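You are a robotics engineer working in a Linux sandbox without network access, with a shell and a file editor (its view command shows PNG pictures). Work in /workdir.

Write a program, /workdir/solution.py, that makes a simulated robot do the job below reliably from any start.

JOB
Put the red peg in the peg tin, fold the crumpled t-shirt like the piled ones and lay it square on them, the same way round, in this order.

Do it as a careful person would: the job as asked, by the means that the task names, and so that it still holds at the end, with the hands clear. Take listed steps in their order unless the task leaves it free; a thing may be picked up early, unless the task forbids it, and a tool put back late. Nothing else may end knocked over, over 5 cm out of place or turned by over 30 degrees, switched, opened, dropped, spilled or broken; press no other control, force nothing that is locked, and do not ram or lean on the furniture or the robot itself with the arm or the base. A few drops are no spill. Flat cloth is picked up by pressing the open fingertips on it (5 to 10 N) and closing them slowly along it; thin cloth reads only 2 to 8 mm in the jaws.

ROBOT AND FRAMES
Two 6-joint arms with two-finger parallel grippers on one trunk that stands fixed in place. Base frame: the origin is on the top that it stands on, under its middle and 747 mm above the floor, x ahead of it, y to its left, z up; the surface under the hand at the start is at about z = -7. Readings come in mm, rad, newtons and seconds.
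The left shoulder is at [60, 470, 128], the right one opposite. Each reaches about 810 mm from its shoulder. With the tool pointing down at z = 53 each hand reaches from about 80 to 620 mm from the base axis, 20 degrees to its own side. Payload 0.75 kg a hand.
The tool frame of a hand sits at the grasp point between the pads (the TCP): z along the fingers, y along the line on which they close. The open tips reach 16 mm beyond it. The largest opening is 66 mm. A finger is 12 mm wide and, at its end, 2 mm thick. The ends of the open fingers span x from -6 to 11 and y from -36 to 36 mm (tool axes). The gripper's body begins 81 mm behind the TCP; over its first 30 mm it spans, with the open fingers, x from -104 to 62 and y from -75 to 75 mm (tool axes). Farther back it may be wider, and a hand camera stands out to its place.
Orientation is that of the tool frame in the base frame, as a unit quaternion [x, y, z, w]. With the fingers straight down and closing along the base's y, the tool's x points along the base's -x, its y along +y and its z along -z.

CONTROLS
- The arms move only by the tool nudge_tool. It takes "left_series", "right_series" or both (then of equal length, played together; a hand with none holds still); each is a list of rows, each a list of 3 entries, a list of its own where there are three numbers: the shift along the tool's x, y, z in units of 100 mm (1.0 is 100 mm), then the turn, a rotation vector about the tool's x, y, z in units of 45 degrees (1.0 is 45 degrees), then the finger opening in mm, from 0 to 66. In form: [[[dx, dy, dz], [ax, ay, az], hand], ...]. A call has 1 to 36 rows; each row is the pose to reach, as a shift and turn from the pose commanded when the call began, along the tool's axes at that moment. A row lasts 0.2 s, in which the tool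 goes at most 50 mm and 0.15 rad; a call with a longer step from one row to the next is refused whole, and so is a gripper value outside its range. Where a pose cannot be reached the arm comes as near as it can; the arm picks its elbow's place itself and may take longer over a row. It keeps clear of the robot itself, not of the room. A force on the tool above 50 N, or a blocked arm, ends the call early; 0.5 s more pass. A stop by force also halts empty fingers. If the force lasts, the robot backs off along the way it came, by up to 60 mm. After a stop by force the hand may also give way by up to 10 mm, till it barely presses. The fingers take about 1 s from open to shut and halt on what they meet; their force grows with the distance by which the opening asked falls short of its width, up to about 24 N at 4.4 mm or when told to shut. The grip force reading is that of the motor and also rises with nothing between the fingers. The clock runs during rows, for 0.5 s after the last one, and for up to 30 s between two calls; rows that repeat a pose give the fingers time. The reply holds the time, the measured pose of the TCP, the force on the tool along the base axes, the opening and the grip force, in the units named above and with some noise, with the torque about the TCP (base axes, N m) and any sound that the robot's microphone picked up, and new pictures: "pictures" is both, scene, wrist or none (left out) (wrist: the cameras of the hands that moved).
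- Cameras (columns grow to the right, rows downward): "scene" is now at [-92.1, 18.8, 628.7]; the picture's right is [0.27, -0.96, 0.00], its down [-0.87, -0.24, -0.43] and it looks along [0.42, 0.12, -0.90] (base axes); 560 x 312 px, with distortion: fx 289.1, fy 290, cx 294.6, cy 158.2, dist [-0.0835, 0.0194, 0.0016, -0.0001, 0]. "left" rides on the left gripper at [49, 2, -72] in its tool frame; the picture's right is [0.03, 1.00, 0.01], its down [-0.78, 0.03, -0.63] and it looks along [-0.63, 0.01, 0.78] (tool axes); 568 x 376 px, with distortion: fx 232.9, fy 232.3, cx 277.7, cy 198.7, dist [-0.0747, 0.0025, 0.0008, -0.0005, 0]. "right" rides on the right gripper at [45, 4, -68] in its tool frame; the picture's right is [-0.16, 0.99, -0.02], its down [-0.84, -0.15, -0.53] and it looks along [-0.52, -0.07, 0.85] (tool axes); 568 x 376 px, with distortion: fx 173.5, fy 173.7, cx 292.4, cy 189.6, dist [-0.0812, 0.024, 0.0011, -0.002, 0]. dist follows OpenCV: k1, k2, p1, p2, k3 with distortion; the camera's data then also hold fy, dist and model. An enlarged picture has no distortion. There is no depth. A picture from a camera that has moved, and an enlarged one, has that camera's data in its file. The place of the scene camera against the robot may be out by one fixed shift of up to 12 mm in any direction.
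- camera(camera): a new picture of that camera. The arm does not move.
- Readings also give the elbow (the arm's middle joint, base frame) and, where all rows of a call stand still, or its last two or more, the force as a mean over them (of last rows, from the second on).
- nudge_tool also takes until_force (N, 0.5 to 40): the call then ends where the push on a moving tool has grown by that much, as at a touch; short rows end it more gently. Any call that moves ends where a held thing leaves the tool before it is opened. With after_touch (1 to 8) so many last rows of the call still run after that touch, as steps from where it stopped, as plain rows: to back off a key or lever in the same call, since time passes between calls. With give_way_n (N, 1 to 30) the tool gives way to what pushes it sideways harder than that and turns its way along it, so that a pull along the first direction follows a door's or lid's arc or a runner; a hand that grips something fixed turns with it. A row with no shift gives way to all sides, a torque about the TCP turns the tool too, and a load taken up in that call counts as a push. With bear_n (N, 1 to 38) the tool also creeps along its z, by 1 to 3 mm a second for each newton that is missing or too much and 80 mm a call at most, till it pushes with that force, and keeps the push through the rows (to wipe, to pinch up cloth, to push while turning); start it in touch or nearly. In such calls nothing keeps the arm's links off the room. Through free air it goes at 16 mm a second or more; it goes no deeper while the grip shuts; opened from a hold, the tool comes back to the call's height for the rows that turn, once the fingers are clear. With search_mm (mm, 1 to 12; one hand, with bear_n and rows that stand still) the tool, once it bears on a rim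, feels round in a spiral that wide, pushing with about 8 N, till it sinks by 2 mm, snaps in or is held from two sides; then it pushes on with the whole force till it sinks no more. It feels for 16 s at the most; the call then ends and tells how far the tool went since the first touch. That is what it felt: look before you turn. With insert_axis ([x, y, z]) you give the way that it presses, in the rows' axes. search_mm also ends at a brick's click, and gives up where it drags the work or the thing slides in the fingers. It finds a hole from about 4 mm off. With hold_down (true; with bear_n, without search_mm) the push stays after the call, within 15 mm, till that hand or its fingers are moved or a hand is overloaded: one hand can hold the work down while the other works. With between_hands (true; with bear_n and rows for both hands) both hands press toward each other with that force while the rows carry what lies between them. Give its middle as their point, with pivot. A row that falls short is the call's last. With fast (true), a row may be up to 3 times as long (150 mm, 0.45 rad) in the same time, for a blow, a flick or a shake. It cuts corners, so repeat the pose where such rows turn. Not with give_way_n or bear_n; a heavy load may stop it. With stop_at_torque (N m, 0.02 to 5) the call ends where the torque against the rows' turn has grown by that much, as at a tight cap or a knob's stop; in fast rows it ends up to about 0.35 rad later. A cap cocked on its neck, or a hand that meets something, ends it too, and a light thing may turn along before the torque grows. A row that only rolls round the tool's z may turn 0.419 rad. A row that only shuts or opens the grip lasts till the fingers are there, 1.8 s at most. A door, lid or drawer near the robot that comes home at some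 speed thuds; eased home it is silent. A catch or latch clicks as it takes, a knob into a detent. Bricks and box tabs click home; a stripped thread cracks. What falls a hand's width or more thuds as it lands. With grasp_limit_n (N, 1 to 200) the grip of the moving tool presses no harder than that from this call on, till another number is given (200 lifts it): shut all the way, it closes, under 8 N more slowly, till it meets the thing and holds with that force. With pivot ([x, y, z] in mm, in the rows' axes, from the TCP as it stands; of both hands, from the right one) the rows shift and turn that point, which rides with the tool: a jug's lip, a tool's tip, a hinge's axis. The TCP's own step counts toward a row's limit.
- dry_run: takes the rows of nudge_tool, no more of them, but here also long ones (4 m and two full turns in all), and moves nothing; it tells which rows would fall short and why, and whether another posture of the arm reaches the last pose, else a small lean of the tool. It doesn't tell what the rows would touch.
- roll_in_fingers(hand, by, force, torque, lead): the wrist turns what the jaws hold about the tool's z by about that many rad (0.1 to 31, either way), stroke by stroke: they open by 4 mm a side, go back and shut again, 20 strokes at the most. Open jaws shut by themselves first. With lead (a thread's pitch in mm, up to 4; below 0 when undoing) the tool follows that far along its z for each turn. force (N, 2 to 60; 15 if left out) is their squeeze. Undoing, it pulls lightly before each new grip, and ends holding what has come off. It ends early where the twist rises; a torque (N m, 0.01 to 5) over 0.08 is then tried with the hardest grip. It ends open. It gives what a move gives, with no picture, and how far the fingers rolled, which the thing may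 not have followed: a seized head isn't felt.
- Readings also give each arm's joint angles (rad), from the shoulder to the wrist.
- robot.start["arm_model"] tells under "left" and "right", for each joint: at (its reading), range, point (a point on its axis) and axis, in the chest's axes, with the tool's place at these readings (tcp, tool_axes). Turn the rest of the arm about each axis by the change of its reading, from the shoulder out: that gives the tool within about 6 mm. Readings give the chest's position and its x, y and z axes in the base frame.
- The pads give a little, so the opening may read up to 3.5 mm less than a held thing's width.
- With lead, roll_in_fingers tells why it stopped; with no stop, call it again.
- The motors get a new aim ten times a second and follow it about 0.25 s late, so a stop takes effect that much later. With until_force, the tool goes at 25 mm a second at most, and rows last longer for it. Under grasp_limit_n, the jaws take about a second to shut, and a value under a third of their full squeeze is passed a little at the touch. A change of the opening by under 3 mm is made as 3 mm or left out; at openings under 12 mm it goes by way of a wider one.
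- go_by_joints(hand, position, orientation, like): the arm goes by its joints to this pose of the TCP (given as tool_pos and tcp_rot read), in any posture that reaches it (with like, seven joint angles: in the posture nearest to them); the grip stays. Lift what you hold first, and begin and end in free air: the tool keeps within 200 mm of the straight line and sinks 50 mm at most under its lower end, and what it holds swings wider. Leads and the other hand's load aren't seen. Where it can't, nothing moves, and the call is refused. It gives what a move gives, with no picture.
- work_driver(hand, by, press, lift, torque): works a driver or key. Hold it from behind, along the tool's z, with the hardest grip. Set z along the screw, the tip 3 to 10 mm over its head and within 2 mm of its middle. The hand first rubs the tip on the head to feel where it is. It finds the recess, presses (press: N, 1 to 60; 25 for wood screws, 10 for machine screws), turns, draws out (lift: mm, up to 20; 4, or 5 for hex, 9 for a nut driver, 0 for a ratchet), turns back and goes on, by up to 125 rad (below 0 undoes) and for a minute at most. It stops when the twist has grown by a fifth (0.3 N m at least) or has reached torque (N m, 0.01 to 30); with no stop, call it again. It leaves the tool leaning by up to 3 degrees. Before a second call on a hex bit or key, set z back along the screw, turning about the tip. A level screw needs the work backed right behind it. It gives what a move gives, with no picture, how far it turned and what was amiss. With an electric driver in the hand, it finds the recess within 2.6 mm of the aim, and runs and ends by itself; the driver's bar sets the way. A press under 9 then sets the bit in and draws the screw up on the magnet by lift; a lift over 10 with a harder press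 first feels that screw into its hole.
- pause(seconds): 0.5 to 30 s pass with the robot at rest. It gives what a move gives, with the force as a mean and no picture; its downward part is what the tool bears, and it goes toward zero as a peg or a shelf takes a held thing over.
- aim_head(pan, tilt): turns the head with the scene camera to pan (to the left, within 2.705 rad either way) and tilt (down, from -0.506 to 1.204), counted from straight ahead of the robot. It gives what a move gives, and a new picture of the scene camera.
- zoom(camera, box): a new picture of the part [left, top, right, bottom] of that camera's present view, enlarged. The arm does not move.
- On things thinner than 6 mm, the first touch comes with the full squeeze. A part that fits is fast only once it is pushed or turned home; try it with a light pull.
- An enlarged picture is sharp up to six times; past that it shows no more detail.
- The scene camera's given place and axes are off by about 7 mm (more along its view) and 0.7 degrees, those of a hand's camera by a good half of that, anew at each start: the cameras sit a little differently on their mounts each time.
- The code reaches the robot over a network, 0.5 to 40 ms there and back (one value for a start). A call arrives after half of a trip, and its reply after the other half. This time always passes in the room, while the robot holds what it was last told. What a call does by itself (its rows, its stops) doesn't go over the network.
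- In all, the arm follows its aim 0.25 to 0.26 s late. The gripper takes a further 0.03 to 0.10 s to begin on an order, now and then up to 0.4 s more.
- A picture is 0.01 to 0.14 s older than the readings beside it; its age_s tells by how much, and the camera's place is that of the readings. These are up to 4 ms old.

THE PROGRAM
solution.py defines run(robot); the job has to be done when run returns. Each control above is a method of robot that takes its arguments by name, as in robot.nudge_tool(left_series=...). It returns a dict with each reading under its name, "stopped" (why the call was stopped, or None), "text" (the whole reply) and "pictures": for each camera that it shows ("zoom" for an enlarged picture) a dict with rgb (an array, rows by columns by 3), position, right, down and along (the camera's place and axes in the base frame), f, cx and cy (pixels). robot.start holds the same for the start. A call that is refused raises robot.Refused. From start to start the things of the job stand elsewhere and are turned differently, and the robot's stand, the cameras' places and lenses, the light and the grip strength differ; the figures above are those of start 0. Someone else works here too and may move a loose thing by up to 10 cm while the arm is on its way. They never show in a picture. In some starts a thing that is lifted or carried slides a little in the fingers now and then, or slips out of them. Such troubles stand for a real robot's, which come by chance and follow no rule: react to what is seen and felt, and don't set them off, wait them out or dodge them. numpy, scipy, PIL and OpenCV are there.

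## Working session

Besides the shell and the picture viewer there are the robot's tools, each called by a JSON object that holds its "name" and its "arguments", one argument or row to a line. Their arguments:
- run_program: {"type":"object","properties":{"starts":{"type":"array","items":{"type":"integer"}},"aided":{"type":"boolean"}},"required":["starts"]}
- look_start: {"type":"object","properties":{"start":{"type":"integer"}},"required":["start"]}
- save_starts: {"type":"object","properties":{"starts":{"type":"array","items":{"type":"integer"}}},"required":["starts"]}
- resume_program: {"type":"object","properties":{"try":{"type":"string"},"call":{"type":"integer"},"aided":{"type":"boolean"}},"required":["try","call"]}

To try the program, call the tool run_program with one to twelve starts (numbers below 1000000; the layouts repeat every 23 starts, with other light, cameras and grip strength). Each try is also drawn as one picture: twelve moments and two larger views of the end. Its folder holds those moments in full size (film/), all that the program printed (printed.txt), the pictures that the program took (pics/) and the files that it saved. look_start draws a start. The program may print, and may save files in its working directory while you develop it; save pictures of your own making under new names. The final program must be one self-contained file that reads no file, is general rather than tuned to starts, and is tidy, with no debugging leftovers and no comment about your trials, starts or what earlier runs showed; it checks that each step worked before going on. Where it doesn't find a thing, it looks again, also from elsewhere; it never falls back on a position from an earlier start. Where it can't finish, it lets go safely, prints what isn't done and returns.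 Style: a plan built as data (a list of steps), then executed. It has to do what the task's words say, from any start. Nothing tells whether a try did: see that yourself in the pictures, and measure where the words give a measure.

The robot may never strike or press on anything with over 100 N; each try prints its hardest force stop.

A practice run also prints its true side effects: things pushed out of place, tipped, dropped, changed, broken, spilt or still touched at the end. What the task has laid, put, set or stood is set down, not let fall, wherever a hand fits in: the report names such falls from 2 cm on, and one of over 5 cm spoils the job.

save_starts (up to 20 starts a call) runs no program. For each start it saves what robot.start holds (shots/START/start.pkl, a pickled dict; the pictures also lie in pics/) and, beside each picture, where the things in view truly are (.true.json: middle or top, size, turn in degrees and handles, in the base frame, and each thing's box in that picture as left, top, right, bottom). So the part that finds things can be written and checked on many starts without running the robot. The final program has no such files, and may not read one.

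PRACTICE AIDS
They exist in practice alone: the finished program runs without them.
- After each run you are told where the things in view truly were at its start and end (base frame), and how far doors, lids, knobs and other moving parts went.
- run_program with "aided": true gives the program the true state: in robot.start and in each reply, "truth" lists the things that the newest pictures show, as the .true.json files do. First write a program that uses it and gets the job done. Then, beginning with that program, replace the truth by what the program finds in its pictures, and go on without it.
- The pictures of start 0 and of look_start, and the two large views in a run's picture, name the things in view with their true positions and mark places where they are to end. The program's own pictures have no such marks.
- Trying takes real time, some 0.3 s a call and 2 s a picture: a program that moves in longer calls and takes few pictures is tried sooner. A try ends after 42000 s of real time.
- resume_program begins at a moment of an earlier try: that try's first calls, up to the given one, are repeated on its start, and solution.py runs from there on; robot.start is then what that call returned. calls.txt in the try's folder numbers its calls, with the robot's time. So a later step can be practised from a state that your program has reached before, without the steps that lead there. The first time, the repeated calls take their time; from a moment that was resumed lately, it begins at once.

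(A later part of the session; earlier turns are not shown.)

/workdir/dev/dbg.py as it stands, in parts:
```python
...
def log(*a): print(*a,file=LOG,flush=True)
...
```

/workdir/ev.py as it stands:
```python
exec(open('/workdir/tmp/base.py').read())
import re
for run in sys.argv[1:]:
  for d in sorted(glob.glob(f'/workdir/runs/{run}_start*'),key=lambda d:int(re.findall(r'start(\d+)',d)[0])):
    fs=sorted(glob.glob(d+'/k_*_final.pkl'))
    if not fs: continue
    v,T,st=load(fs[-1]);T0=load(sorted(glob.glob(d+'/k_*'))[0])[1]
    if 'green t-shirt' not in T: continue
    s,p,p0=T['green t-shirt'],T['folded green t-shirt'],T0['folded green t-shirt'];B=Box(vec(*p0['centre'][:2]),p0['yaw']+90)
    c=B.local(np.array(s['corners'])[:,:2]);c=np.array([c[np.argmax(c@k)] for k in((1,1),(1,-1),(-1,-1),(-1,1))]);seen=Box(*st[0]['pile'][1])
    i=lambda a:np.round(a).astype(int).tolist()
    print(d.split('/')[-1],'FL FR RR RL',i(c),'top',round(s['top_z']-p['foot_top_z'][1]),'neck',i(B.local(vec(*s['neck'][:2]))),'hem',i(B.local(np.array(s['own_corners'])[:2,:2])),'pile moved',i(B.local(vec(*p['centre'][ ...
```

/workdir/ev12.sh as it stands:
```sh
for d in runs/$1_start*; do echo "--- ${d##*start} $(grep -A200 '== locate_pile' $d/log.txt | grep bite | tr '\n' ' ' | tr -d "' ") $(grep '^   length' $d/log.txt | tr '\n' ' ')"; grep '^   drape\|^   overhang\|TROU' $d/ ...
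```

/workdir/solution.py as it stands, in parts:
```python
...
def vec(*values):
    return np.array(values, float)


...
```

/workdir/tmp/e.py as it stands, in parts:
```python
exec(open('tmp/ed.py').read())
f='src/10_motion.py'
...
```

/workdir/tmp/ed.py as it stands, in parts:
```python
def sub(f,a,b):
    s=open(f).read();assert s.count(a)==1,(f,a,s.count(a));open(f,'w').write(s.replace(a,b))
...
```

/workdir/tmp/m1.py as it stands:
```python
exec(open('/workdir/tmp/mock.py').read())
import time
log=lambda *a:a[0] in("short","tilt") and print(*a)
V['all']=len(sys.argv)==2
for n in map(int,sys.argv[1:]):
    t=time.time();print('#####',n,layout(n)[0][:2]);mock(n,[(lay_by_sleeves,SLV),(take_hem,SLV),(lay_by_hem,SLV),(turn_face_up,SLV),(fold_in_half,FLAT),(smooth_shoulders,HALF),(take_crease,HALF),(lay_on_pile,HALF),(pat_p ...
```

```bash
cd /workdir && cat src/50_spread.py src/70_plan.py
```

```text
# ---------------------------------------------------------------- steps: spreading the shirt

HALF_LENGTH, HALF_BODY, HALF_SPAN = 222.0, 155.0, 235.0  # of the spread shirt
HEM_HOLD, SLEEVE_HOLD = 120.0, 200.0  # half the distance between hands that hold the shirt taut
WORK_REGION = ((30, -220), (615, 420))


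def see_shirt(job, *heights, region=WORK_REGION):
    view = job.view(region)
    outlines = loose_cloth(view, job.pile, *heights)
    top(view, traceback.extract_stack()[-2].name, lines=outlines)  # DEV
    if not outlines:
        raise Trouble("cannot see the shirt")
    return outlines


def see_face(job, height):
    """Outline of the shirt that lies spread, and the middle of its print if that shows."""
    view = job.view(WORK_REGION)
    outlines = loose_cloth(view, job.pile, height)[:1]
    top(view, traceback.extract_stack()[-2].name, lines=outlines)  # DEV
    if not outlines:
        raise Trouble("cannot see the shirt")
    return outlines, find_print(view, outlines[0], height + 4)


def clear_frame(job, wish, shifts, yaws, places, widths, way=(0, 1)):
    """The frame near `wish` in which cloth of these half widths at these places keeps off other things."""
    things = [(outline, weight) for (outline, _), weight in zip(job.obstacles(), (3, 2, 1))]
    border = [(u, side * np.interp(u, places, widths))
              for u in range(places[0], places[-1], 12) for side in (-1, -0.5, 0, 1)]

    def cost(frame):
        points = [frame.point(*uv) for uv in border]
        overlap = sum(weight * max(0, *(depth_in(thing, p) + 10 for p in points)) for thing, weight in things)
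        return overlap + 0.8 * abs(frame.yaw - wish.yaw) + 0.25 * np.linalg.norm(frame.centre - wish.centre)

    return min((Box(wish.centre + shift * vec(*way), wish.yaw + yaw) for shift in shifts for yaw in yaws), key=cost)


def level_grip(job, hand, xy, yaw, opening, wish=0):
    """A pose whose fingertips close level with the table, across `yaw`, leaning about as wished."""
    if not job.is_free(xy):
        raise Trouble("the shirt lies too near to something else")
    for lean in sorted(range(-44, 45, 4), key=lambda lean: abs(lean - wish)):
        tip, rot = job.above(xy, 0), pointing(yaw, lean)
        if job.has_room(tip, rot) and all(job.arms.reaches(hand, tip + z * UP, rot) for z in (-5, 70)):
            return Way(tip, rot, opening)
    return Way(job.above(xy, 0), job.arms.leaning(hand, job.above(xy, 70)).rot, opening)


def both_hands(job, frame, half, path, yaw=None):
    """Ways for two hands that stay `half` either side of a frame's axis, through (u, height, least lean)."""
    return {h: [job.arms.leaning(h, job.above(frame.point(u, SIDE[h] * half), z), yaw, lean)
                for u, z, lean in path] for h in HANDS}


def best_tip(job, tips, merit):
    tips = [tip for tip in tips if all(job.is_free(tip.point - inset * tip.outward) for inset in (20, 30))]
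    if not tips:
        raise Trouble("no tip of the shirt sticks out")
    return max(tips, key=lambda tip: merit(tip.point))


def take_sleeves(job):
    """Lift the shirt by a sleeve or the tip that sticks out most, and take the tip that then trails on the table."""
    arms = job.arms
    outlines = see_shirt(job, 8, region=TABLE)
    tips, middle = tips_of(outlines[0]), middle_of(outlines[0])
    if job.next_tip is None:
        tip = best_tip(job, tips, lambda p: np.linalg.norm(p - middle) + 0.4 * (p - middle) @ direction(-45))
    else:
        tip = best_tip(job, tips, lambda p: -np.linalg.norm(p - job.next_tip))
    if V.get('wrong') and not job.lifts: tip = best_tip(job, tips, lambda p: p @ direction(V['wrong']))  # DEV
    yaw = wrap(heading(tip.outward) + 30, 180) - 30
    job.pinch({"left": level_grip(job, "left", tip.point - 25 * tip.outward, yaw, 40)}, outlines,
              steps=[-10 * tip.outward] * 2)
    job.lifts += 1
    job.carry({"left": [arms.leaning("left", job.above(tip.point + (20, 20), 150), yaw),
                        arms.leaning("left", (300, 120, 362), -30, 30), arms.leaning("left", (400, 90, 510), -30, 50),
                        arms.leaning("left", (415, 90, 455), -30, 50), arms.leaning("left", (500, 120, 319), -30, 45)]})
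    tips = tips_of(see_shirt(job, 8, region=((200, -80), (560, 300)))[0], 60)
    tip = best_tip(job, [tip for tip in tips if tip.point[0] < 500], lambda p: p @ direction(155))
    if V.get('lobe') and job.lifts == 1: tip = best_tip(job, [tip for tip in tips if tip.point[0] < 500], lambda p: p @ direction(V['lobe']))  # DEV
    yaw = np.clip(heading(-tip.outward), 20, 90)
    job.pinch({"right": level_grip(job, "right", tip.point - 22 * tip.outward, yaw, 38)},
              steps=[-10 * tip.outward] * 2, force=5, stages=1)


def lay_by_sleeves(job, half=SLEEVE_HOLD):
    """Stretch the shirt between the hands and draw it onto the table, so that its hem lies flat."""
    job.shirt = clear_frame(job, Box(vec(200, 70), 0), range(-40, 120, 5), (0, 4, 8, 12),
                            (-50, 40, 55, 300), (HALF_SPAN, HALF_SPAN, HALF_BODY + 10, HALF_BODY + 10))
    path = (340, 364, 45), (272, 270, 30), (150, 132, 10), (68, 54, 0), (0, 44, 0)
    job.carry(both_hands(job, job.shirt, half, path))
    job.arms.grip(HANDS, 40)
    job.park()
    job.next_tip = job.shirt.point(0, HALF_SPAN if job.lifts % 2 else -HALF_SPAN)


def pinch_sleeves(job, outlines, sleeves):
    """Pinch a tip with each hand; gives half the distance at which the hands hold the shirt taut."""
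    span = np.linalg.norm(sleeves["left"].point - sleeves["right"].point)
    if span < 300:
        raise Trouble("no second sleeve shows")
    grips = {h: level_grip(job, h, tip.point - 28 * tip.outward, job.arms.bearing(h, tip.point), 36)
             for h, tip in sleeves.items()}
    job.pinch(grips, outlines, steps=[-14 * sleeves[h].outward for h in HANDS], force=5, stages=1)
    return min(span / 2 - 10, SLEEVE_HOLD)


def find_hem(outlines, frame):
    """The left and right corner of the shirt at the far end of a frame, if they are those of its open hem."""
    shape = Shape(outlines[:1], frame)
    left, right = (frame.point(*vec(*shape.corner(h)) * (1, SIDE[h])) for h in HANDS)
    log('hem', left, right, round(np.linalg.norm(left - right)), area(outlines[0]))  # DEV
    slant, bow = wrap(heading(left - right) - 90 - frame.yaw), depth_in(outlines[0], (left + right) / 2)
    return (left, right) if abs(slant) < 22 and abs(bow) < 28 and 278 < np.linalg.norm(left - right) < 345 else None


def open_hem(job):
    """While a hand had a corner of the hem, the second sleeve lies ahead: lay the shirt again by both sleeves."""
    for _ in range(3):
        outlines = see_shirt(job, 3)
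        if area(outlines[0]) < 75000:
            raise Trouble("the shirt has not opened")
        if find_hem(outlines, job.shirt):
            return
        tips, (ahead, left), middle = tips_of(outlines[0]), job.shirt.axes, middle_of(outlines[0])
        sleeves = {h: best_tip(job, tips, lambda p: p @ (SIDE[h] * left - 0.3 * ahead)) for h in HANDS}
        free = best_tip(job, tips, lambda p: p @ ahead + 0.4 * abs((p - middle) @ left))
        sleeves["left" if (free.point - middle) @ left > 0 else "right"] = free
        lay_by_sleeves(job, pinch_sleeves(job, outlines, sleeves))


def take_hem(job):
    """Take the shirt by the corners of its hem and lift it."""
    frame, outlines = job.shirt, see_shirt(job, 3)
    corners = find_hem(outlines, frame)
    if not corners:
        raise Trouble("the hem does not lie open")
    yaw = heading(corners[0] - corners[1]) - 90
    job.pinch({h: level_grip(job, h, Box(corner, yaw).point(-24, -SIDE[h] * 22), yaw, 42)
               for h, corner in zip(HANDS, corners)}, outlines, (2.6, 2.6), [-7 * direction(yaw)] * 2)
    job.carry(both_hands(job, frame, HEM_HOLD, [(210, 250, 10), (110, 478, 55)], frame.yaw))


def lay_by_hem(job):
    """Lay the shirt that hangs by its hem out flat, collar ahead, and brush the fingers off its corners."""
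    arms = job.arms
    job.shirt = lane = clear_frame(job, Box(vec(345, 95), 0), range(-50, 70, 5), (-4, 0, 4),
                                   (-215, 25, 45, 130, 200), (HALF_BODY + 10, HALF_BODY + 10, 210, 220, 110))
    far = min(190, 190 - 0.9 * (lane.point(190, 0)[1] - 130))
    job.carry(both_hands(job, lane, HEM_HOLD, [(far - 12, 470, 60)], lane.yaw), speed=150)
    path = (far, 428, 60), (far - 40, 395, 50), (-12, 212, 10), (-160, 62, 0), (-218, 20, 0)
    job.carry(both_hands(job, lane, HEM_HOLD, path, lane.yaw))
    arms.grip(HANDS, 22)
    arms.move({h: Way(arms.aim[h].tip + at(SIDE[h] * 22 * lane.axes[1], 4)) for h in HANDS})
    job.park()


def outermost_tips(job, outlines, left, right):
    """For each hand the tip that lies farthest toward its heading."""
    tips = tips_of(outlines[0])
    return {h: best_tip(job, tips, lambda p: p @ direction(toward)) for h, toward in zip(HANDS, (left, right))}


def turn_face_up(job):
    """If the shirt lies face down, set it down crosswise, let the hands change sleeves, and spread it again."""
    arms = job.arms
    outlines, chest = see_face(job, 3)
    if V.get('flip'): V['flip'] -= 1; chest = None  # DEV
    if chest is not None:
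        return
    half = pinch_sleeves(job, outlines, outermost_tips(job, outlines, 65, -65)) - 8
    path = ((420, 90), 0, 200), ((360, 80), 25, 300), ((340, 70), 55, 300), ((335, 50), 82, 270), ((335, 80), 82, 30)
    job.carry({h: [arms.leaning(h, job.above(Box(vec(*centre), yaw).point(0, SIDE[h] * half), z), yaw - 25 * SIDE[h])
                   for centre, yaw, z in path] for h in HANDS})
    arms.grip(HANDS, 40)
    job.park()
    outlines = see_shirt(job, 8, 28)
    lay_by_sleeves(job, pinch_sleeves(job, outlines, outermost_tips(job, outlines, -8, 172)))
    for step in (open_hem, take_hem, lay_by_hem):
        step(job)


# ---------------------------------------------------------------- the plan

Step = namedtuple("Step", "do part again_from tries", defaults=(6,))
PEG, SHIRT = "putting the red peg in the tin", "folding the t-shirt neatly onto the pile"
PATIENCE = 1500.0  # seconds after which no step is tried again
PLAN = [
    Step(calibrate, PEG, calibrate),
    Step(survey, PEG, survey),
    Step(feel_table, PEG, survey),
    Step(stow_peg, PEG, stow_peg),
    Step(clear_pile, SHIRT, clear_pile),
    Step(survey, SHIRT, survey),
    Step(take_sleeves, SHIRT, clear_pile),
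    Step(lay_by_sleeves, SHIRT, clear_pile),
    Step(open_hem, SHIRT, clear_pile, 14),
    Step(take_hem, SHIRT, clear_pile, 10),
    Step(lay_by_hem, SHIRT, clear_pile),
    Step(turn_face_up, SHIRT, clear_pile),
    Step(fold_in_half, SHIRT, clear_pile),
    Step(smooth_shoulders, SHIRT, clear_pile),
    Step(locate_pile, SHIRT, locate_pile),
    Step(take_crease, SHIRT, clear_pile),
    Step(lay_on_pile, SHIRT, clear_pile),
    Step(pat_packet, SHIRT, pat_packet),
    Step(check_packet, SHIRT, clear_pile, 3),
    Step(stow_peg, "checking that the red peg is still in the tin", stow_peg, 2),
]


def execute(job, plan):
    """Take the steps in turn, going back after trouble; gives the steps that are left undone."""
    place, failures = 0, Counter()
    while place < len(plan):
        step = plan[place]
        if job.arms.reading['t'] > V.get('cap', 400) and step.do not in (lay_on_pile, pat_packet, check_packet, stow_peg): break  # DEV
        try:
            step.do(job)
            mark(job, step.do.__name__)  # DEV
            place += 1
        except Exception as trouble:  # also a refused call, or a picture that makes no sense
            print(f"{step.do.__name__}: {trouble}")
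            log('TROUBLE', step.do.__name__, trouble)  # DEV
            job.let_go()
            failures[step] += 1
            if failures[step] == step.tries or job.arms.reading["t"] > PATIENCE:
                break
            while not isinstance(trouble, Miss) and plan[place].do is not step.again_from:
                place -= 1
    return plan[place:]


def run(robot):
    for part in dict.fromkeys(step.part for step in execute(Job(robot), PLAN)):
        print("Not done:", part)
```

```bash
cd /workdir && cat src/60_fold.py
```

```text
# ---------------------------------------------------------------- steps: folding

STIFF = 18.0  # how far pinched cloth stands out of the jaws before it hangs
PRINT_TO_FOLD, PRINT_TO_COLLAR = 95.0, 133.0
HALF_PILE = (114.0, 94.0)
COLLAR_RISE = 8.0  # how far the collar stands beyond the shoulders
PATS = [(side * u, -side * 41) for side in (1, -1) for u in (74, 25, -25, -74)]
DRAPE_GAINS = vec((1.7, -0.4, 0.7), (-0.6, 2.0, 0.5), (0, 0, 1.1))  # from errors of the edges to changes of the aims
SECOND_BITE = {"left": 12, "right": 5}
CREASE_LEAN = {"left": -24, "right": 24}  # keeps the bodies of the hands apart


def see_front(job, height):
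    """Outline of the shirt that lies face up, and a frame on its print."""
    outlines, chest = see_face(job, height)
    if chest is None:
        raise Trouble("the shirt does not lie face up")
    return outlines, Box(chest, job.shirt.yaw)


def crease_hold(job, hand, point, yaw, lean, roll=0.0, stiff=STIFF):
    """A pose that holds a crease along `yaw` and lets the cloth hang from `point`; None if out of reach.

    The hand rolls about the crease, and gives up some of its lean along it, as little as reach and trunk allow.
    """
    tilts = [(l, r) for l in range(lean - 16, lean + 17, 8) for r in range(-85, 86, 5)]
    for l, r in sorted(tilts, key=lambda t: 5 * (t[0] - lean) ** 2 + (t[1] - roll) ** 2):
        rot = Rotation.from_rotvec(np.radians(r) * at(direction(yaw), 0)) * pointing(yaw, l)
        tip = point - stiff * (UP + rot.apply(UP)) * (1, 1, 0.3)
        if job.arms.reaches(hand, tip, rot) and trunk_gap(tip, rot) > 14:
            if abs(l - lean) > 8 or abs(r - roll) > 30: log('tilt', hand, np.round(point), lean, l, roll, r)  # DEV
            return Way(tip, rot)
    return None


def nearest_hold(job, hand, point, *how):
    """A crease hold at `point`, or as little nearer to the shoulder as it takes."""
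    back = unit(at(job.arms.shoulder[hand] - point, 0))
    for short in range(0, 70, 5):
        way = crease_hold(job, hand, point + short * back, *how)
        if way:
            if short: log('short', hand, short)  # DEV
            return way
    raise Trouble(f"the {hand} hand cannot reach {np.round(point)}")


def fold_in_half(job):
    """Lift the shirt by its waist and lay it down so that the lower half trails under the upper."""
    arms, bite, inset = job.arms, V.get('wbite', 46), 27
    outlines, flat = see_front(job, 3)
    for _ in range(2):
        shape = Shape(outlines, flat)
        hips = flat.point(-170, (shape.side("left", -230, -110) - shape.side("right", -230, -110)) / 2)
        flat = flat._replace(yaw=heading(flat.centre - hips))
    shape = Shape(outlines, flat)
    left, right = (shape.side(h, -125, -75) for h in HANDS)
    if not 235 < left + right < 350:
        raise Trouble("the shirt does not lie flat")
    collar = np.clip(shape.end(1, -80, 80, 70), 100, 122)
    flat = flat._replace(centre=flat.point((collar - HALF_LENGTH - PRINT_TO_FOLD) / 2, (left - right) / 2))
    half = (left + right) / 2 - inset
    job.shirt = flat  # DEV
    job.pinch({h: level_grip(job, h, flat.point(0, SIDE[h] * half), flat.yaw - SIDE[h] * 90, bite, 8) for h in HANDS},
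              outlines, (2.6, 2.6))

    job.shirt = goal = clear_frame(job, Box(vec(225, 35), 50), range(0, 31, 5), (0, 3),
                                   (-5, 20, 120, 220), (HALF_BODY + 5, 200, HALF_SPAN, HALF_BODY), (-1, 1))
    run_up = V.get('run', 265)
    between = Box((flat.centre + goal.point(run_up, 0)) / 2, (flat.yaw + goal.yaw) / 2)

    def ways(path):
        return {h: [nearest_hold(job, h, job.above(frame.point(u, SIDE[h] * half), z), frame.yaw - SIDE[h] * 90, 8)
                    for frame, u, z in path] for h in HANDS}

    half = np.clip(HALF_BODY + 8 - inset, half + 5, half + 24)
    job.carry(ways([(flat, 0, 120), (flat, 0, 250), (between, 0, 262), (goal, run_up + 4, 250)]), speed=170)
    top(job.view(WORK_REGION), 'halfhang')  # DEV
    path = (run_up, 218), (run_up - 105, 160), (105, 92), (58, 38), (bite / 2 - 4, 10)
    job.carry(ways([(goal, u, z) for u, z in path]), speed=150)
    arms.grip(HANDS, 20)
    arms.move({h: Way(arms.aim[h].tip + at(-22 * goal.axes[0], 14)) for h in HANDS}, speed=100)
    job.park()


def smooth_shoulders(job):
    """Stroke the sleeves of the halved shirt outward, which takes the pleats out of its shoulders."""
    arms, frame = job.arms, job.shirt
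    outlines, chest = see_front(job, 6)
    shape, grips, slides = Shape(outlines, frame), {}, {}
    for hand in HANDS:
        cuff = shape.side(hand, 60, 170, 75)
        v = SIDE[hand] * (cuff - 24)
        u = np.clip((shape.end(1, v - 5, v + 5) + shape.end(-1, v - 5, v + 5)) / 2 + 10, 90, 135)
        if not job.is_free(frame.point(u, v)):
            return
        grips[hand] = level_grip(job, hand, frame.point(u, v), frame.yaw, 44)
        short = HALF_SPAN - cuff + SIDE[hand] * frame.local(chest.centre)[1]
        slides[hand] = at(np.clip(short, 9, 35) * vec(0.25, SIDE[hand]) @ frame.axes, 0)
        log('   pull', hand, round(u), round(cuff), round(short))  # DEV
    job.hover(grips, 10)
    for hand in HANDS:
        arms.bear(hand)
    arms.wipe(slides)
    job.park()


def take_crease(job):
    """Pinch all layers of the halved shirt at both ends of its left crease."""
    outlines, shirt = see_front(job, 6)
    shape = Shape(outlines, shirt)
    slope = (shape.end(-1, -115, -55) - shape.end(-1, 55, 115)) / 170
    shirt = shirt._replace(yaw=shirt.yaw + np.degrees(slope))
    fold = Shape(outlines, shirt).end(-1, 60, 115)
    if abs(fold + PRINT_TO_FOLD) > 30:
        raise Trouble("the shirt is not folded at its waist")
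    length = PRINT_TO_COLLAR - fold
    shirt = Box(shirt.point(fold + length / 2, 0), shirt.yaw)
    log('   length', round(length), round(shirt.yaw))  # DEV
    places = {"left": (length / 2 - V.get('back', 54), V.get('crl', 104)), "right": (20 - length / 2, V.get('crr', 100))}
    held = job.pinch({h: level_grip(job, h, shirt.point(*places[h]), shirt.yaw, 50, CREASE_LEAN[h]) for h in HANDS},
                     outlines, (5.3, 3.6), vec((-12, 14), (3, 14)) @ shirt.axes, 9)
    job.shirt = shirt
    job.crease = {}
    for hand in HANDS:  # a hand that had to try again has more cloth beyond its fingers
        u, v = shirt.local(held[hand])
        job.crease[hand] = vec(u + 7 + 3 * SIDE[hand], -SECOND_BITE[hand] * (v > places[hand][1] + 1))


def crease_ways(job, path, stiff=STIFF):
    """Ways for the hands that hold the crease, through (frame, v, height over the pile, left roll, right roll)."""
    return {h: [nearest_hold(job, h, job.above(frame.point(*job.crease[h] + (0, v)), PILE_HEIGHT + z),
                             frame.yaw, CREASE_LEAN[h], rolls[i], stiff) for frame, v, z, *rolls in path]
            for i, h in enumerate(HANDS)}


def drape(job, start, side, behind):
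    """Let the hanging shirt down on the pile: to the right until its side trails under, then over to the left.

    The sleeve touches down with the hands at v = `start`, the side seam with them at `side` and `behind` the middle.
    """
    pile = job.pile

    def askew(part, skew=0):
        return Box(pile.point(-behind * part, 0), pile.yaw + skew)

    job.carry(crease_ways(job, [(askew(0.3), start, 365, -60, 0), (askew(0.3), start, 342, -60, 0)]), speed=120)
    top(job.view(around(pile.centre, 190)), 'over', 45, lines=[pile.outline])  # DEV
    swing = min(V.get('swing', -84), side - 10)
    job.carry(crease_ways(job, [(askew(0.5, 3), start, 325, -60, 0), (askew(1, 9), side, 235, -60, 0),
                                (askew(1, 6), (side + 2 * swing) / 3, 185, -60, 0)]), speed=120, as_measured=True)
    job.carry(crease_ways(job, [(askew(1, 4), swing, 153, -60, 0), (askew(0.8, 3), -58, 134, -55, 0),
                                (askew(0.6, 2), -28, 117, -50, 0), (askew(0.4), 2, 93, -45, -10),
                                (askew(0.2), 36, 64, -45, -20)]), speed=120, as_measured=True)
    job.carry(crease_ways(job, [(pile, 75, 26, -45, -35)], 0), speed=100)


def see_packet(job):
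    """The edges of the cloth on the pile, and the middle of its print if that shows."""
    view = job.view(around(job.pile.centre, 190))
    top(view, 'final' if job.on_pile else 'laid', 63, lines=[job.pile.outline])  # DEV
    outlines = [outline for outline in view.footprints(view.cloth(), PILE_HEIGHT + 22) if area(outline) > 1000]
    if not outlines:
        raise Trouble("cannot see the pile")
    return Shape(outlines, job.pile), find_print(view, outlines[0], PILE_HEIGHT + 26)


def drape_error(job):
    """How far the shoulder, the side and the collar end of the held shirt lie beyond where they should."""
    packet, _ = see_packet(job)
    places = np.arange(70, -60, -5)
    edge = np.array([packet.side("right", u, u + 5) for u in places]) - HALF_PILE[1]
    shows = np.logical_and.accumulate((np.diff(edge, prepend=0) > -5) | (places > 15))  # up to the forearm
    shoulder, side = np.polyval(np.polyfit(places[shows], edge[shows], 1), (55, -35))
    return vec(shoulder, side, packet.end(1, -85, -25, 80) - HALF_PILE[0]) + (2, -1, 5)


def lay_on_pile(job):
    """Carry the halved shirt by its crease and drape it on the pile, until its free edges lie on the pile's."""
    arms, shirt, pile = job.arms, job.shirt, job.pile
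    bring = [(shirt, 70, 90, 0, 0), (shirt, 30, 290, -20, 0), (Box(vec(260, -65), 35), 0, 345, -50, 0),
             (Box(vec(205, pile.centre[1]), 5), 30, 350, -60, 0), (pile, 30, 355, -60, 0)]
    lift = [(pile, 40, 110, -45, 0), (pile, 0, 230, -60, 0), (pile, 30, 365, -60, 0)]
    leave = [(pile, 95, 50, -45, -30), (pile, 80, 90, -45, 0), (pile, 30, 140, -50, 0)]
    job.carry(crease_ways(job, bring), speed=170)
    aims = vec(75, -63, 10)
    for tolerance in V.get('tol', (10, 12)) + (np.inf,):
        drape(job, *aims)
        over = drape_error(job)
        log('   drape', aims.round(), 'over', over.round(), [arms.opening(h) for h in HANDS])  # DEV
        if max(*np.abs(over), 0.8 * abs(over[0] - over[1])) < tolerance:
            break
        aims += np.clip(DRAPE_GAINS @ over, -32, 32)
        job.carry(crease_ways(job, lift), speed=170)
    arms.grip(HANDS, 20)
    job.on_pile = True
    job.guide(crease_ways(job, leave, 0), speed=100)
    arms.move({"left": arms.leaning("left", (330, 60, 190)), "right": arms.leaning("right", (200, -200, 190))})
    job.park()


def pat_packet(job):
    """Pat the folds of the laid shirt down to the thickness of a piled one."""
    arms, pile = job.arms, job.pile
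    spots = [job.above(pile.point(*place), 1.5 * PILE_HEIGHT) for place in PATS]
    job.hover({"right": Way(spots[0], pointing(pile.yaw), 58)}, 30, 40)
    upheld = -arms.lag("right")[2]
    for spot in spots:
        arms.move({"right": [Way(spot + (upheld + z) * UP) for z in (55, 10, 0, 0, 0, 55)]}, speed=120)
    job.park(["right"])


def check_packet(job):
    """Check that the shirt has stayed on the pile and lies square on it."""
    for outline in loose_cloth(job.view(WHOLE_VIEW), job.pile, PILE_HEIGHT):
        if area(outline) > 5000 and job.pile.beyond(outline).max() > 100:
            job.on_pile = False
            raise Trouble("the shirt has not stayed on the pile")
    packet, chest = see_packet(job)
    length, width = HALF_PILE
    outmost, bulk = (vec(packet.end(1, -width, width, share) - length, -packet.end(-1, -width, width, share) - length,
                         *(packet.side(h, -length, length, share) - width - 5 for h in HANDS)) for share in (97, 60))
    log('   overhang', outmost.round(), bulk.round(), chest is not None and job.pile.local(chest).round())  # DEV
    if V.get('reject'): V['reject'] -= 1; raise Trouble('test')  # DEV
    for edge, over, usual in zip(("front", "rear") + HANDS, outmost, bulk + (COLLAR_RISE, 0, 0, 0)):
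        if abs(over) > 21:
            raise Trouble(f"the shirt's {edge} edge is {abs(over):.0f} mm off the pile's")
        if over - usual > 15:
            raise Trouble(f"cloth sticks out at the shirt's {edge} edge")
    if outmost.reshape(2, 2).sum(1).max() > 25:
        raise Trouble("the folded shirt is larger than the piled ones")
    if chest is None or (np.abs(job.pile.local(chest) - (-15, -5)) > 27).any():
        raise Trouble("the shirt is not folded about its middle")


def clear_pile(job):
    """Take the shirt off the pile again, if it has been laid there badly."""
    if job.on_pile:
        shoulder = job.above(job.pile.point(60, -50), PILE_HEIGHT + 18)
        job.pinch({"right": Way(shoulder, pointing(job.pile.yaw + 60), 44)}, force=5, stages=1)
        job.on_pile = False
        job.let_go()
```

```bash
cd /workdir && sh ev12.sh 062 2>&1 | head -150
```

```text
--- 565 bite3{left:7.3,right:3.5}bite2{right:5.9}    length 221 49 
 drape [ 75 -63 10] over [ 3 9 -2] [45, 52]
 overhang [-6 -1 5 5] [-16 -2 3 -0] [-15 -2]
--- 566 bite3{left:7.4,right:7.9}    length 227 54 
 drape [ 75 -63 10] over [ 7 3 -11] [64, 72]
 drape [ 78 -67 -2] over [11 6 -6] [60, 68]
 overhang [-9 6 4 6] [-17 2 3 4] [-13 -10]
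--- 567 bite3{left:4.8,right:6.4}bite2{left:6.4}    length 226 49 
 drape [ 75 -63 10] over [18 14 3] [61, 54]
 drape [101 -43 13] over [7 6 4] [61, 51]
 overhang [ 3 -2 5 8] [-7 -3 3 4] [-14 -13]
--- 568 bite3{left:6.8,right:4.7}    length 219 51 
 drape [ 75 -63 10] over [ 1 -12 -6] [61, 43]
 drape [ 76 -90 3] over [ 9 2 -5] [47, 41]
 overhang [-4 -1 4 10] [-13 -2 -1 5] [-13 -3]
--- 569 bite3{left:6.0,right:6.8}    length 230 53 
 drape [ 75 -63 10] over [14 15 4] [40, 62]
 drape [ 96 -40 15] over [1 0 1] [40, 60]
 overhang [-1 4 8 5] [-10 1 7 -5] [ -2 -16]
--- 570 bite3{left:6.3,right:6.3}    length 220 52 
 drape [ 75 -63 10] over [ -3 -8 -10] [48, 50]
 overhang [-12 -1 6 -8] [-21 -3 5 -10] [-17 -4]
--- 571 bite3{left:6.0,right:4.7}    length 224 51 
 drape [ 75 -63 10] over [ 7 -2 -2] [49, 44]
 overhang [-5 1 5 2] [-13 -2 4 -3] [-13 -7]
--- 572 bite3{left:5.0,right:6.6}bite2{left:7.7}    length 223 50 
 drape [ 75 -63 10] over [18 -0 -4] [74, 60]
 drape [103 -76 5] over [19 1 -4] [73, 50]
 drape [132 -88 1] over [22 8 -1] [73, 46]
 overhang [-2 4 5 19] [-12 -2 3 10] [-16 -13]
--- 573 bite3{left:6.7,right:6.0}    length 225 49 
 drape [ 75 -63 10] over [-5 -5 -7] [63, 51]
 overhang [-10 -0 6 -7] [-14 -3 6 -9] [-17 -1]
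--- 574 bite3{left:5.3,right:4.8}    length 234 52 
 drape [ 75 -63 10] over [-1 -6 2] [50, 41]
 overhang [ 2 -2 9 -7] [-9 -4 3 -9] [-6 -2]
--- 575 bite3{left:6.6,right:4.5}    length 226 51 
 drape [ 75 -63 10] over [ 7 -10 -6] [66, 42]
 drape [ 87 -91 3] over [14 1 -0] [63, 42]
 drape [109 -97 3] over [14 6 7] [59, 38]
 overhang [ 5 -2 5 9] [-2 -4 3 8] [-9 6]
--- 576 bite3{left:6.2,right:6.5}    length 225 53 
 drape [ 75 -63 10] over [ 7 -2 2] [50, 60]
 overhang [-2 -4 5 2] [-8 -6 5 -1] [-12 -8]
565 [[99, 86], [99, -89], [-103, -82], [-112, 90]] top 45 neck [95, 2] hem [[89, 55], [42, 11]] pile moved [0, 0] 0.0 seen [5, 2] 0
566 [[81, 90], [98, -97], [-108, -87], [-120, 75]] top 32 neck [93, 3] hem [[82, 36], [87, -21]] pile moved [0, 0] 0.0 seen [1, 0] 0
567 [[86, 93], [101, -100], [-98, -94], [-110, 88]] top 41 neck [105, -5] hem [[76, 32], [73, 2]] pile moved [0, 0] 0.0 seen [-1, -4] 0
568 [[84, 92], [96, -102], [-96, -82], [-102, 101]] top 35 neck [96, 6] hem [[66, 5], [94, -56]] pile moved [0, 0] 0.0 seen [-1, -2] -1
569 [[92, 85], [101, -88], [-100, -75], [-112, 70]] top 47 neck [105, -8] hem [[59, 7], [43, 31]] pile moved [0, 0] 0.0 seen [3, 2] 0
570 [[96, 84], [89, -80], [-111, -62], [-108, 92]] top 47 neck [92, -3] hem [[89, 60], [46, 44]] pile moved [0, 0] 0.0 seen [6, 2] 0
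571 [[97, 88], [97, -90], [-107, -72], [-105, 93]] top 44 neck [99, 3] hem [[90, 58], [63, -2]] pile moved [0, 0] 0.0 seen [3, 6] 0
572 [[93, 82], [98, -115], [-106, -78], [-119, 77]] top 32 neck [100, -1] hem [[66, 30], [101, -51]] pile moved [0, 1] -1.0 seen [3, 1] 0
573 [[100, 88], [86, -91], [-107, -66], [-106, 92]] top 44 neck [88, -3] hem [[94, 56], [67, 6]] pile moved [0, 0] 0.0 seen [-2, 0] 0
574 [[103, 95], [102, -81], [-93, -69], [-93, 106]] top 44 neck [107, -3] hem [[70, 25], [72, -13]] pile moved [0, 0] 0.0 seen [3, 4] 0
575 [[92, 96], [106, -103], [-97, -87], [-107, 90]] top 40 neck [107, 6] hem [[71, 15], [91, -58]] pile moved [0, 0] 0.0 seen [0, 2] 0
576 [[90, 93], [98, -97], [-92, -78], [-102, 84]] top 47 neck [103, -2] hem [[90, 29], [71, 0]] pile moved [0, 0] 0.0 seen [2, 3] 0
```

```bash
cd /workdir && cat fin.py && cat mk.sh && cat dev/f3.py && cat ev12.sh && ls -d runs/* 2>/dev/null | tail -3; ls | head -60
```

```text
import glob,re,sys,ast
s=''.join(open(f).read() for f in sorted(glob.glob('/workdir/src/[0-8]*.py')))
s=''.join(l for l in s.splitlines(True) if '# DEV' not in l)
s=re.sub(r"V\.get\('\w+', (\([^()]*\)|[^()]*)\)",r"\1",s)
for i,l in enumerate(s.split('\n')):
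    if len(l)>120: print('long',i+1,len(l),l.strip()[:70])
    if re.search(r'\bV\b|\blog\(|\btop\(|traceback|View\.best',l) and 'np.log' not in l: print('dev',i+1,l)
t=ast.parse(s)
names=[n.name for n in ast.walk(t) if isinstance(n,(ast.FunctionDef,ast.ClassDef))]+[x.id for n in t.body if isinstance(n,ast.Assign) for x in ast.walk(n.targets[0]) if isinstance(x,ast.Name)]
for n in names:
    if len(re.findall(r'\b'+n+r'\b',s))<2 and n not in('run','__init__'): print('unused',n)
open(sys.argv[1] if len(sys.argv)>1 else '/workdir/solution.py','w').write(s);print(s.count('\n'),'lines')
cat src/[0-8]*.py dev/dbg.py dev/$1.py > solution.py; python3 -m py_compile solution.py
S={n:{} for n in range(565,577)}
def run(robot):
    V.update(cap=330);V.update(S[START]);log(V)
    J=begin(robot)
    PLAN[-2]=PLAN[-2]._replace(tries=1)
    if V.get('flip'):
        k=[s.do for s in PLAN].index(turn_face_up);PLAN.insert(k,PLAN[k])
    execute(J,PLAN)
    if J.on_pile: inspect(J)
for d in runs/$1_start*; do echo "--- ${d##*start} $(grep -A200 '== locate_pile' $d/log.txt | grep bite | tr '\n' ' ' | tr -d "' ") $(grep '^   length' $d/log.txt | tr '\n' ' ')"; grep '^   drape\|^   overhang\|TROU' $d/log.txt | tr -d "'." | tr -s ' ' | cut -c1-160; done; python3 ev.py $1 | sed "s/ {.*//;s/FL FR RR RL //;s/.*_start//"
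runs/062_start574
runs/062_start575
runs/062_start576
__pycache__
aims
dev
ev.py
ev10.py
ev11.py
ev12.sh
ev2.py
ev3.py
ev4.py
ev5.py
ev6.py
ev7.py
ev8.py
ev9.py
fin.py
mk.sh
mk0.sh
mont.py
moved.py
pics
queue
runs
shots
solution.py
src
st.py
start0
tmp
```

```bash
cd /workdir && cat > tmp/dr.py <<'E'
import glob,re,numpy as np
X=[];Y=[];F=[]
for f in sorted(glob.glob('runs/0[56]*_start*/log.txt')):
    run=int(f[5:8])
    if run<55: continue
    rows=[]
    for l in open(f):
        m=re.match(r'   drape \[(.*?)\] over \[(.*?)\]',l)
        if m:
            a=np.array(m[1].split(),float);o=np.array(m[2].split(),float)
            if len(a)==3 and len(o)==3: rows.append((a,o))
    if rows and run>=61: F.append((run,rows[0][0],rows[0][1]))
    for (a,o),(b,p) in zip(rows,rows[1:]):
        X.append(b-a);Y.append(p-o);print(f[5:18],a,b,o,p)
X=np.array(X);Y=np.array(Y)
M=np.linalg.lstsq(X,Y,rcond=None)[0].T
print(M.round(2),(Y-X@M.T).std(0),len(X))
for lam in(0.02,0.05,0.1):
    G=-np.linalg.solve(M.T@M+lam*np.eye(3),M.T);print(lam,G.round(2))
for r in(61,62):
    o=np.array([f[2] for f in F if f[0]==r]);print(r,[f[1] for f in F if f[0]==r][0],o.mean(0),o.std(0))
E
python3 tmp/dr.py
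```

```text
055_start509/ [ 72. -56.  10.] [ 93. -52.   9.] [14.  2. -1.] [ -3. -14.   8.]
055_start509/ [ 93. -52.   9.] [ 89. -74.  17.] [ -3. -14.   8.] [ -3.   4. -14.]
055_start510/ [ 72. -56.  10.] [ 98. -35.   8.] [17. 14. -2.] [ 1.  2. -1.]
055_start511/ [ 72. -56.  10.] [ 74. -31.  14.] [ 1. 17.  4.] [ 4. 21.  3.]
055_start511/ [ 74. -31.  14.] [80.  1. 16.] [ 4. 21.  3.] [-7. -8.  6.]
055_start512/ [ 72. -56.  10.] [ 62. -73.   5.] [ -6. -11.  -5.] [-5. -5. -0.]
057_start532/ [ 72. -56.  10.] [ 48. -79.  11.] [-16. -16.   1.] [ 6. -2.  8.]
057_start534/ [ 72. -56.  10.] [ 82. -74.  23.] [  6. -12.  13.] [24. 21.  8.]
057_start534/ [ 82. -74.  23.] [114. -42.  31.] [24. 21.  8.] [11. -8. -3.]
057_start536/ [ 72. -56.  10.] [ 66. -74.   2.] [ -4. -12.  -8.] [ -3. -15.  -5.]
057_start536/ [ 66. -74.   2.] [ 61. -96.  -3.] [ -3. -15.  -5.] [10.  2. -9.]
057_start537/ [ 72. -56.  10.] [ 96. -44.   6.] [16.  8. -4.] [-1.  4. -3.]
057_start538/ [ 72. -56.  10.] [ 69. -49.  -2.] [ -2.   4. -12.] [ 1. -1. -8.]
057_start539/ [ 72. -56.  10.] [ 73. -52.  -4.] [  1.   3. -14.] [-15.   5.  -1.]
057_start539/ [ 73. -52.  -4.] [ 51. -44.  -5.] [-15.   5.  -1.] [ 2. -1. -3.]
057_start540/ [ 72. -56.  10.] [ 65. -63.  -6.] [ -4.  -4. -16.] [-6.  1. -1.]
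061_start553/ [ 75. -63.  10.] [ 89. -55.   9.] [10.  7. -1.] [  1. -20.   2.]
061_start553/ [ 89. -55.   9.] [100. -87.  11.] [  1. -20.   2.] [ 16. -19.   3.]
061_start556/ [ 75. -63.  10.] [ 83. -37.  17.] [ 5. 13.  6.] [6. 5. 1.]
061_start558/ [ 75. -63.  10.] [ 86. -84.  15.] [  2. -11.   5.] [ 4. -5.  5.]
061_start559/ [ 75. -63.  10.] [ 90. -64.  26.] [ 2. -4. 15.] [7. 6. 7.]
061_start564/ [ 75. -63.  10.] [105. -95.   4.] [ 17. -12.  -5.] [ 9. -7. -1.]
061_start564/ [105. -95.   4.] [ 122. -115.    3.] [ 9. -7. -1.] [ 8. -7.  0.]
062_start566/ [ 75. -63.  10.] [ 78. -67.  -2.] [  7.   3. -11.] [11.  6. -6.]
062_start567/ [ 75. -63.  10.] [101. -43.  13.] [18. 14.  3.] [7. 6. 4.]
062_start568/ [ 75. -63.  10.] [ 76. -90.   3.] [  1. -12.  -6.] [ 9.  2. -5.]
062_start569/ [ 75. -63.  10.] [ 96. -40.  15.] [14. 15.  4.] [1. 0. 1.]
062_start572/ [ 75. -63.  10.] [103. -76.   5.] [18. -0. -4.] [19.  1. -4.]
062_start572/ [103. -76.   5.] [132. -88.   1.] [19.  1. -4.] [22.  8. -1.]
062_start575/ [ 75. -63.  10.] [ 87. -91.   3.] [  7. -10.  -6.] [14.  1. -0.]
062_start575/ [ 87. -91.   3.] [109. -97.   3.] [14.  1. -0.] [14.  6.  7.]
[[-0.29 -0.31  0.44]
 [-0.17 -0.51  0.38]
 [ 0.03  0.02 -0.68]] [6.39346201 8.69629116 4.76826189] 31
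0.02 [[ 2.82 -1.35  1.01]
 [-0.55  2.03  0.76]
 [-0.03  0.03  1.4 ]]
0.05 [[ 1.7  -0.59  0.67]
 [-0.1   1.53  0.72]
 [-0.13  0.02  1.25]]
0.1 [[ 1.07 -0.2   0.45]
 [ 0.11  1.18  0.61]
 [-0.19 -0.02  1.09]]
61 [ 75. -63.  10.] [ 3.         -2.75        2.33333333] [6.95221787 7.49583218 6.01849003]
62 [ 75. -63.  10.] [ 6.08333333 -0.33333333 -3.08333333] [7.30819555 8.59586464 4.87268464]
```

```bash
cd /workdir && cp -r src tmp/src_062 && python3 - <<'E'
exec(open('tmp/ed.py').read())
sub('src/60_fold.py',"vec((1.7, -0.4, 0.7), (-0.6, 2.0, 0.5), (0, 0, 1.1))","vec((1.3, -0.4, 0.6), (0.1, 1.4, 0.6), (0, 0, 1.1))")
sub('src/60_fold.py',"aims = vec(75, -63, 10)","aims = vec(80, -63, 10)")
E
cat tmp/ed.py; grep -n "DRAPE_GAINS =\|aims = " src/60_fold.py; python3 fin.py && python3 -m py_compile solution.py; cp solution.py tmp/final_063.py; python3 tmp/m1.py 0 13 6 | grep -v 'tilt right\|^short' | tail
```

```text
def sub(f,a,b):
    s=open(f).read();assert s.count(a)==1,(f,a,s.count(a));open(f,'w').write(s.replace(a,b))
def between(f,a,b,new):
    s=open(f).read();i=s.index(a);j=s.index(b,i) if b else len(s);open(f,'w').write(s[:i]+new+s[j:])
10:DRAPE_GAINS = vec((1.3, -0.4, 0.6), (0.1, 1.4, 0.6), (0, 0, 1.1))  # from errors of the edges to changes of the aims
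187:    aims = vec(80, -63, 10)
1304 lines
##### 0 (array([  36., -235.]), -3.0)
1.8
##### 13 (array([ -18., -229.]), -1.0)
  ! ['lay_on_pile:189', 'drape:151'] left [  48. -299.  219.] str 0.973 roll 1.34 bend 0.28 spin 1.06 trunk 44 step 0.15
  ! ['lay_on_pile:189', 'drape:153'] left [  63. -172.  108.] str 0.970 roll 1.30 bend 0.28 spin 0.99 trunk 64 step 0.26
1.7
##### 6 (array([   0., -190.]), 0)
1.4
```

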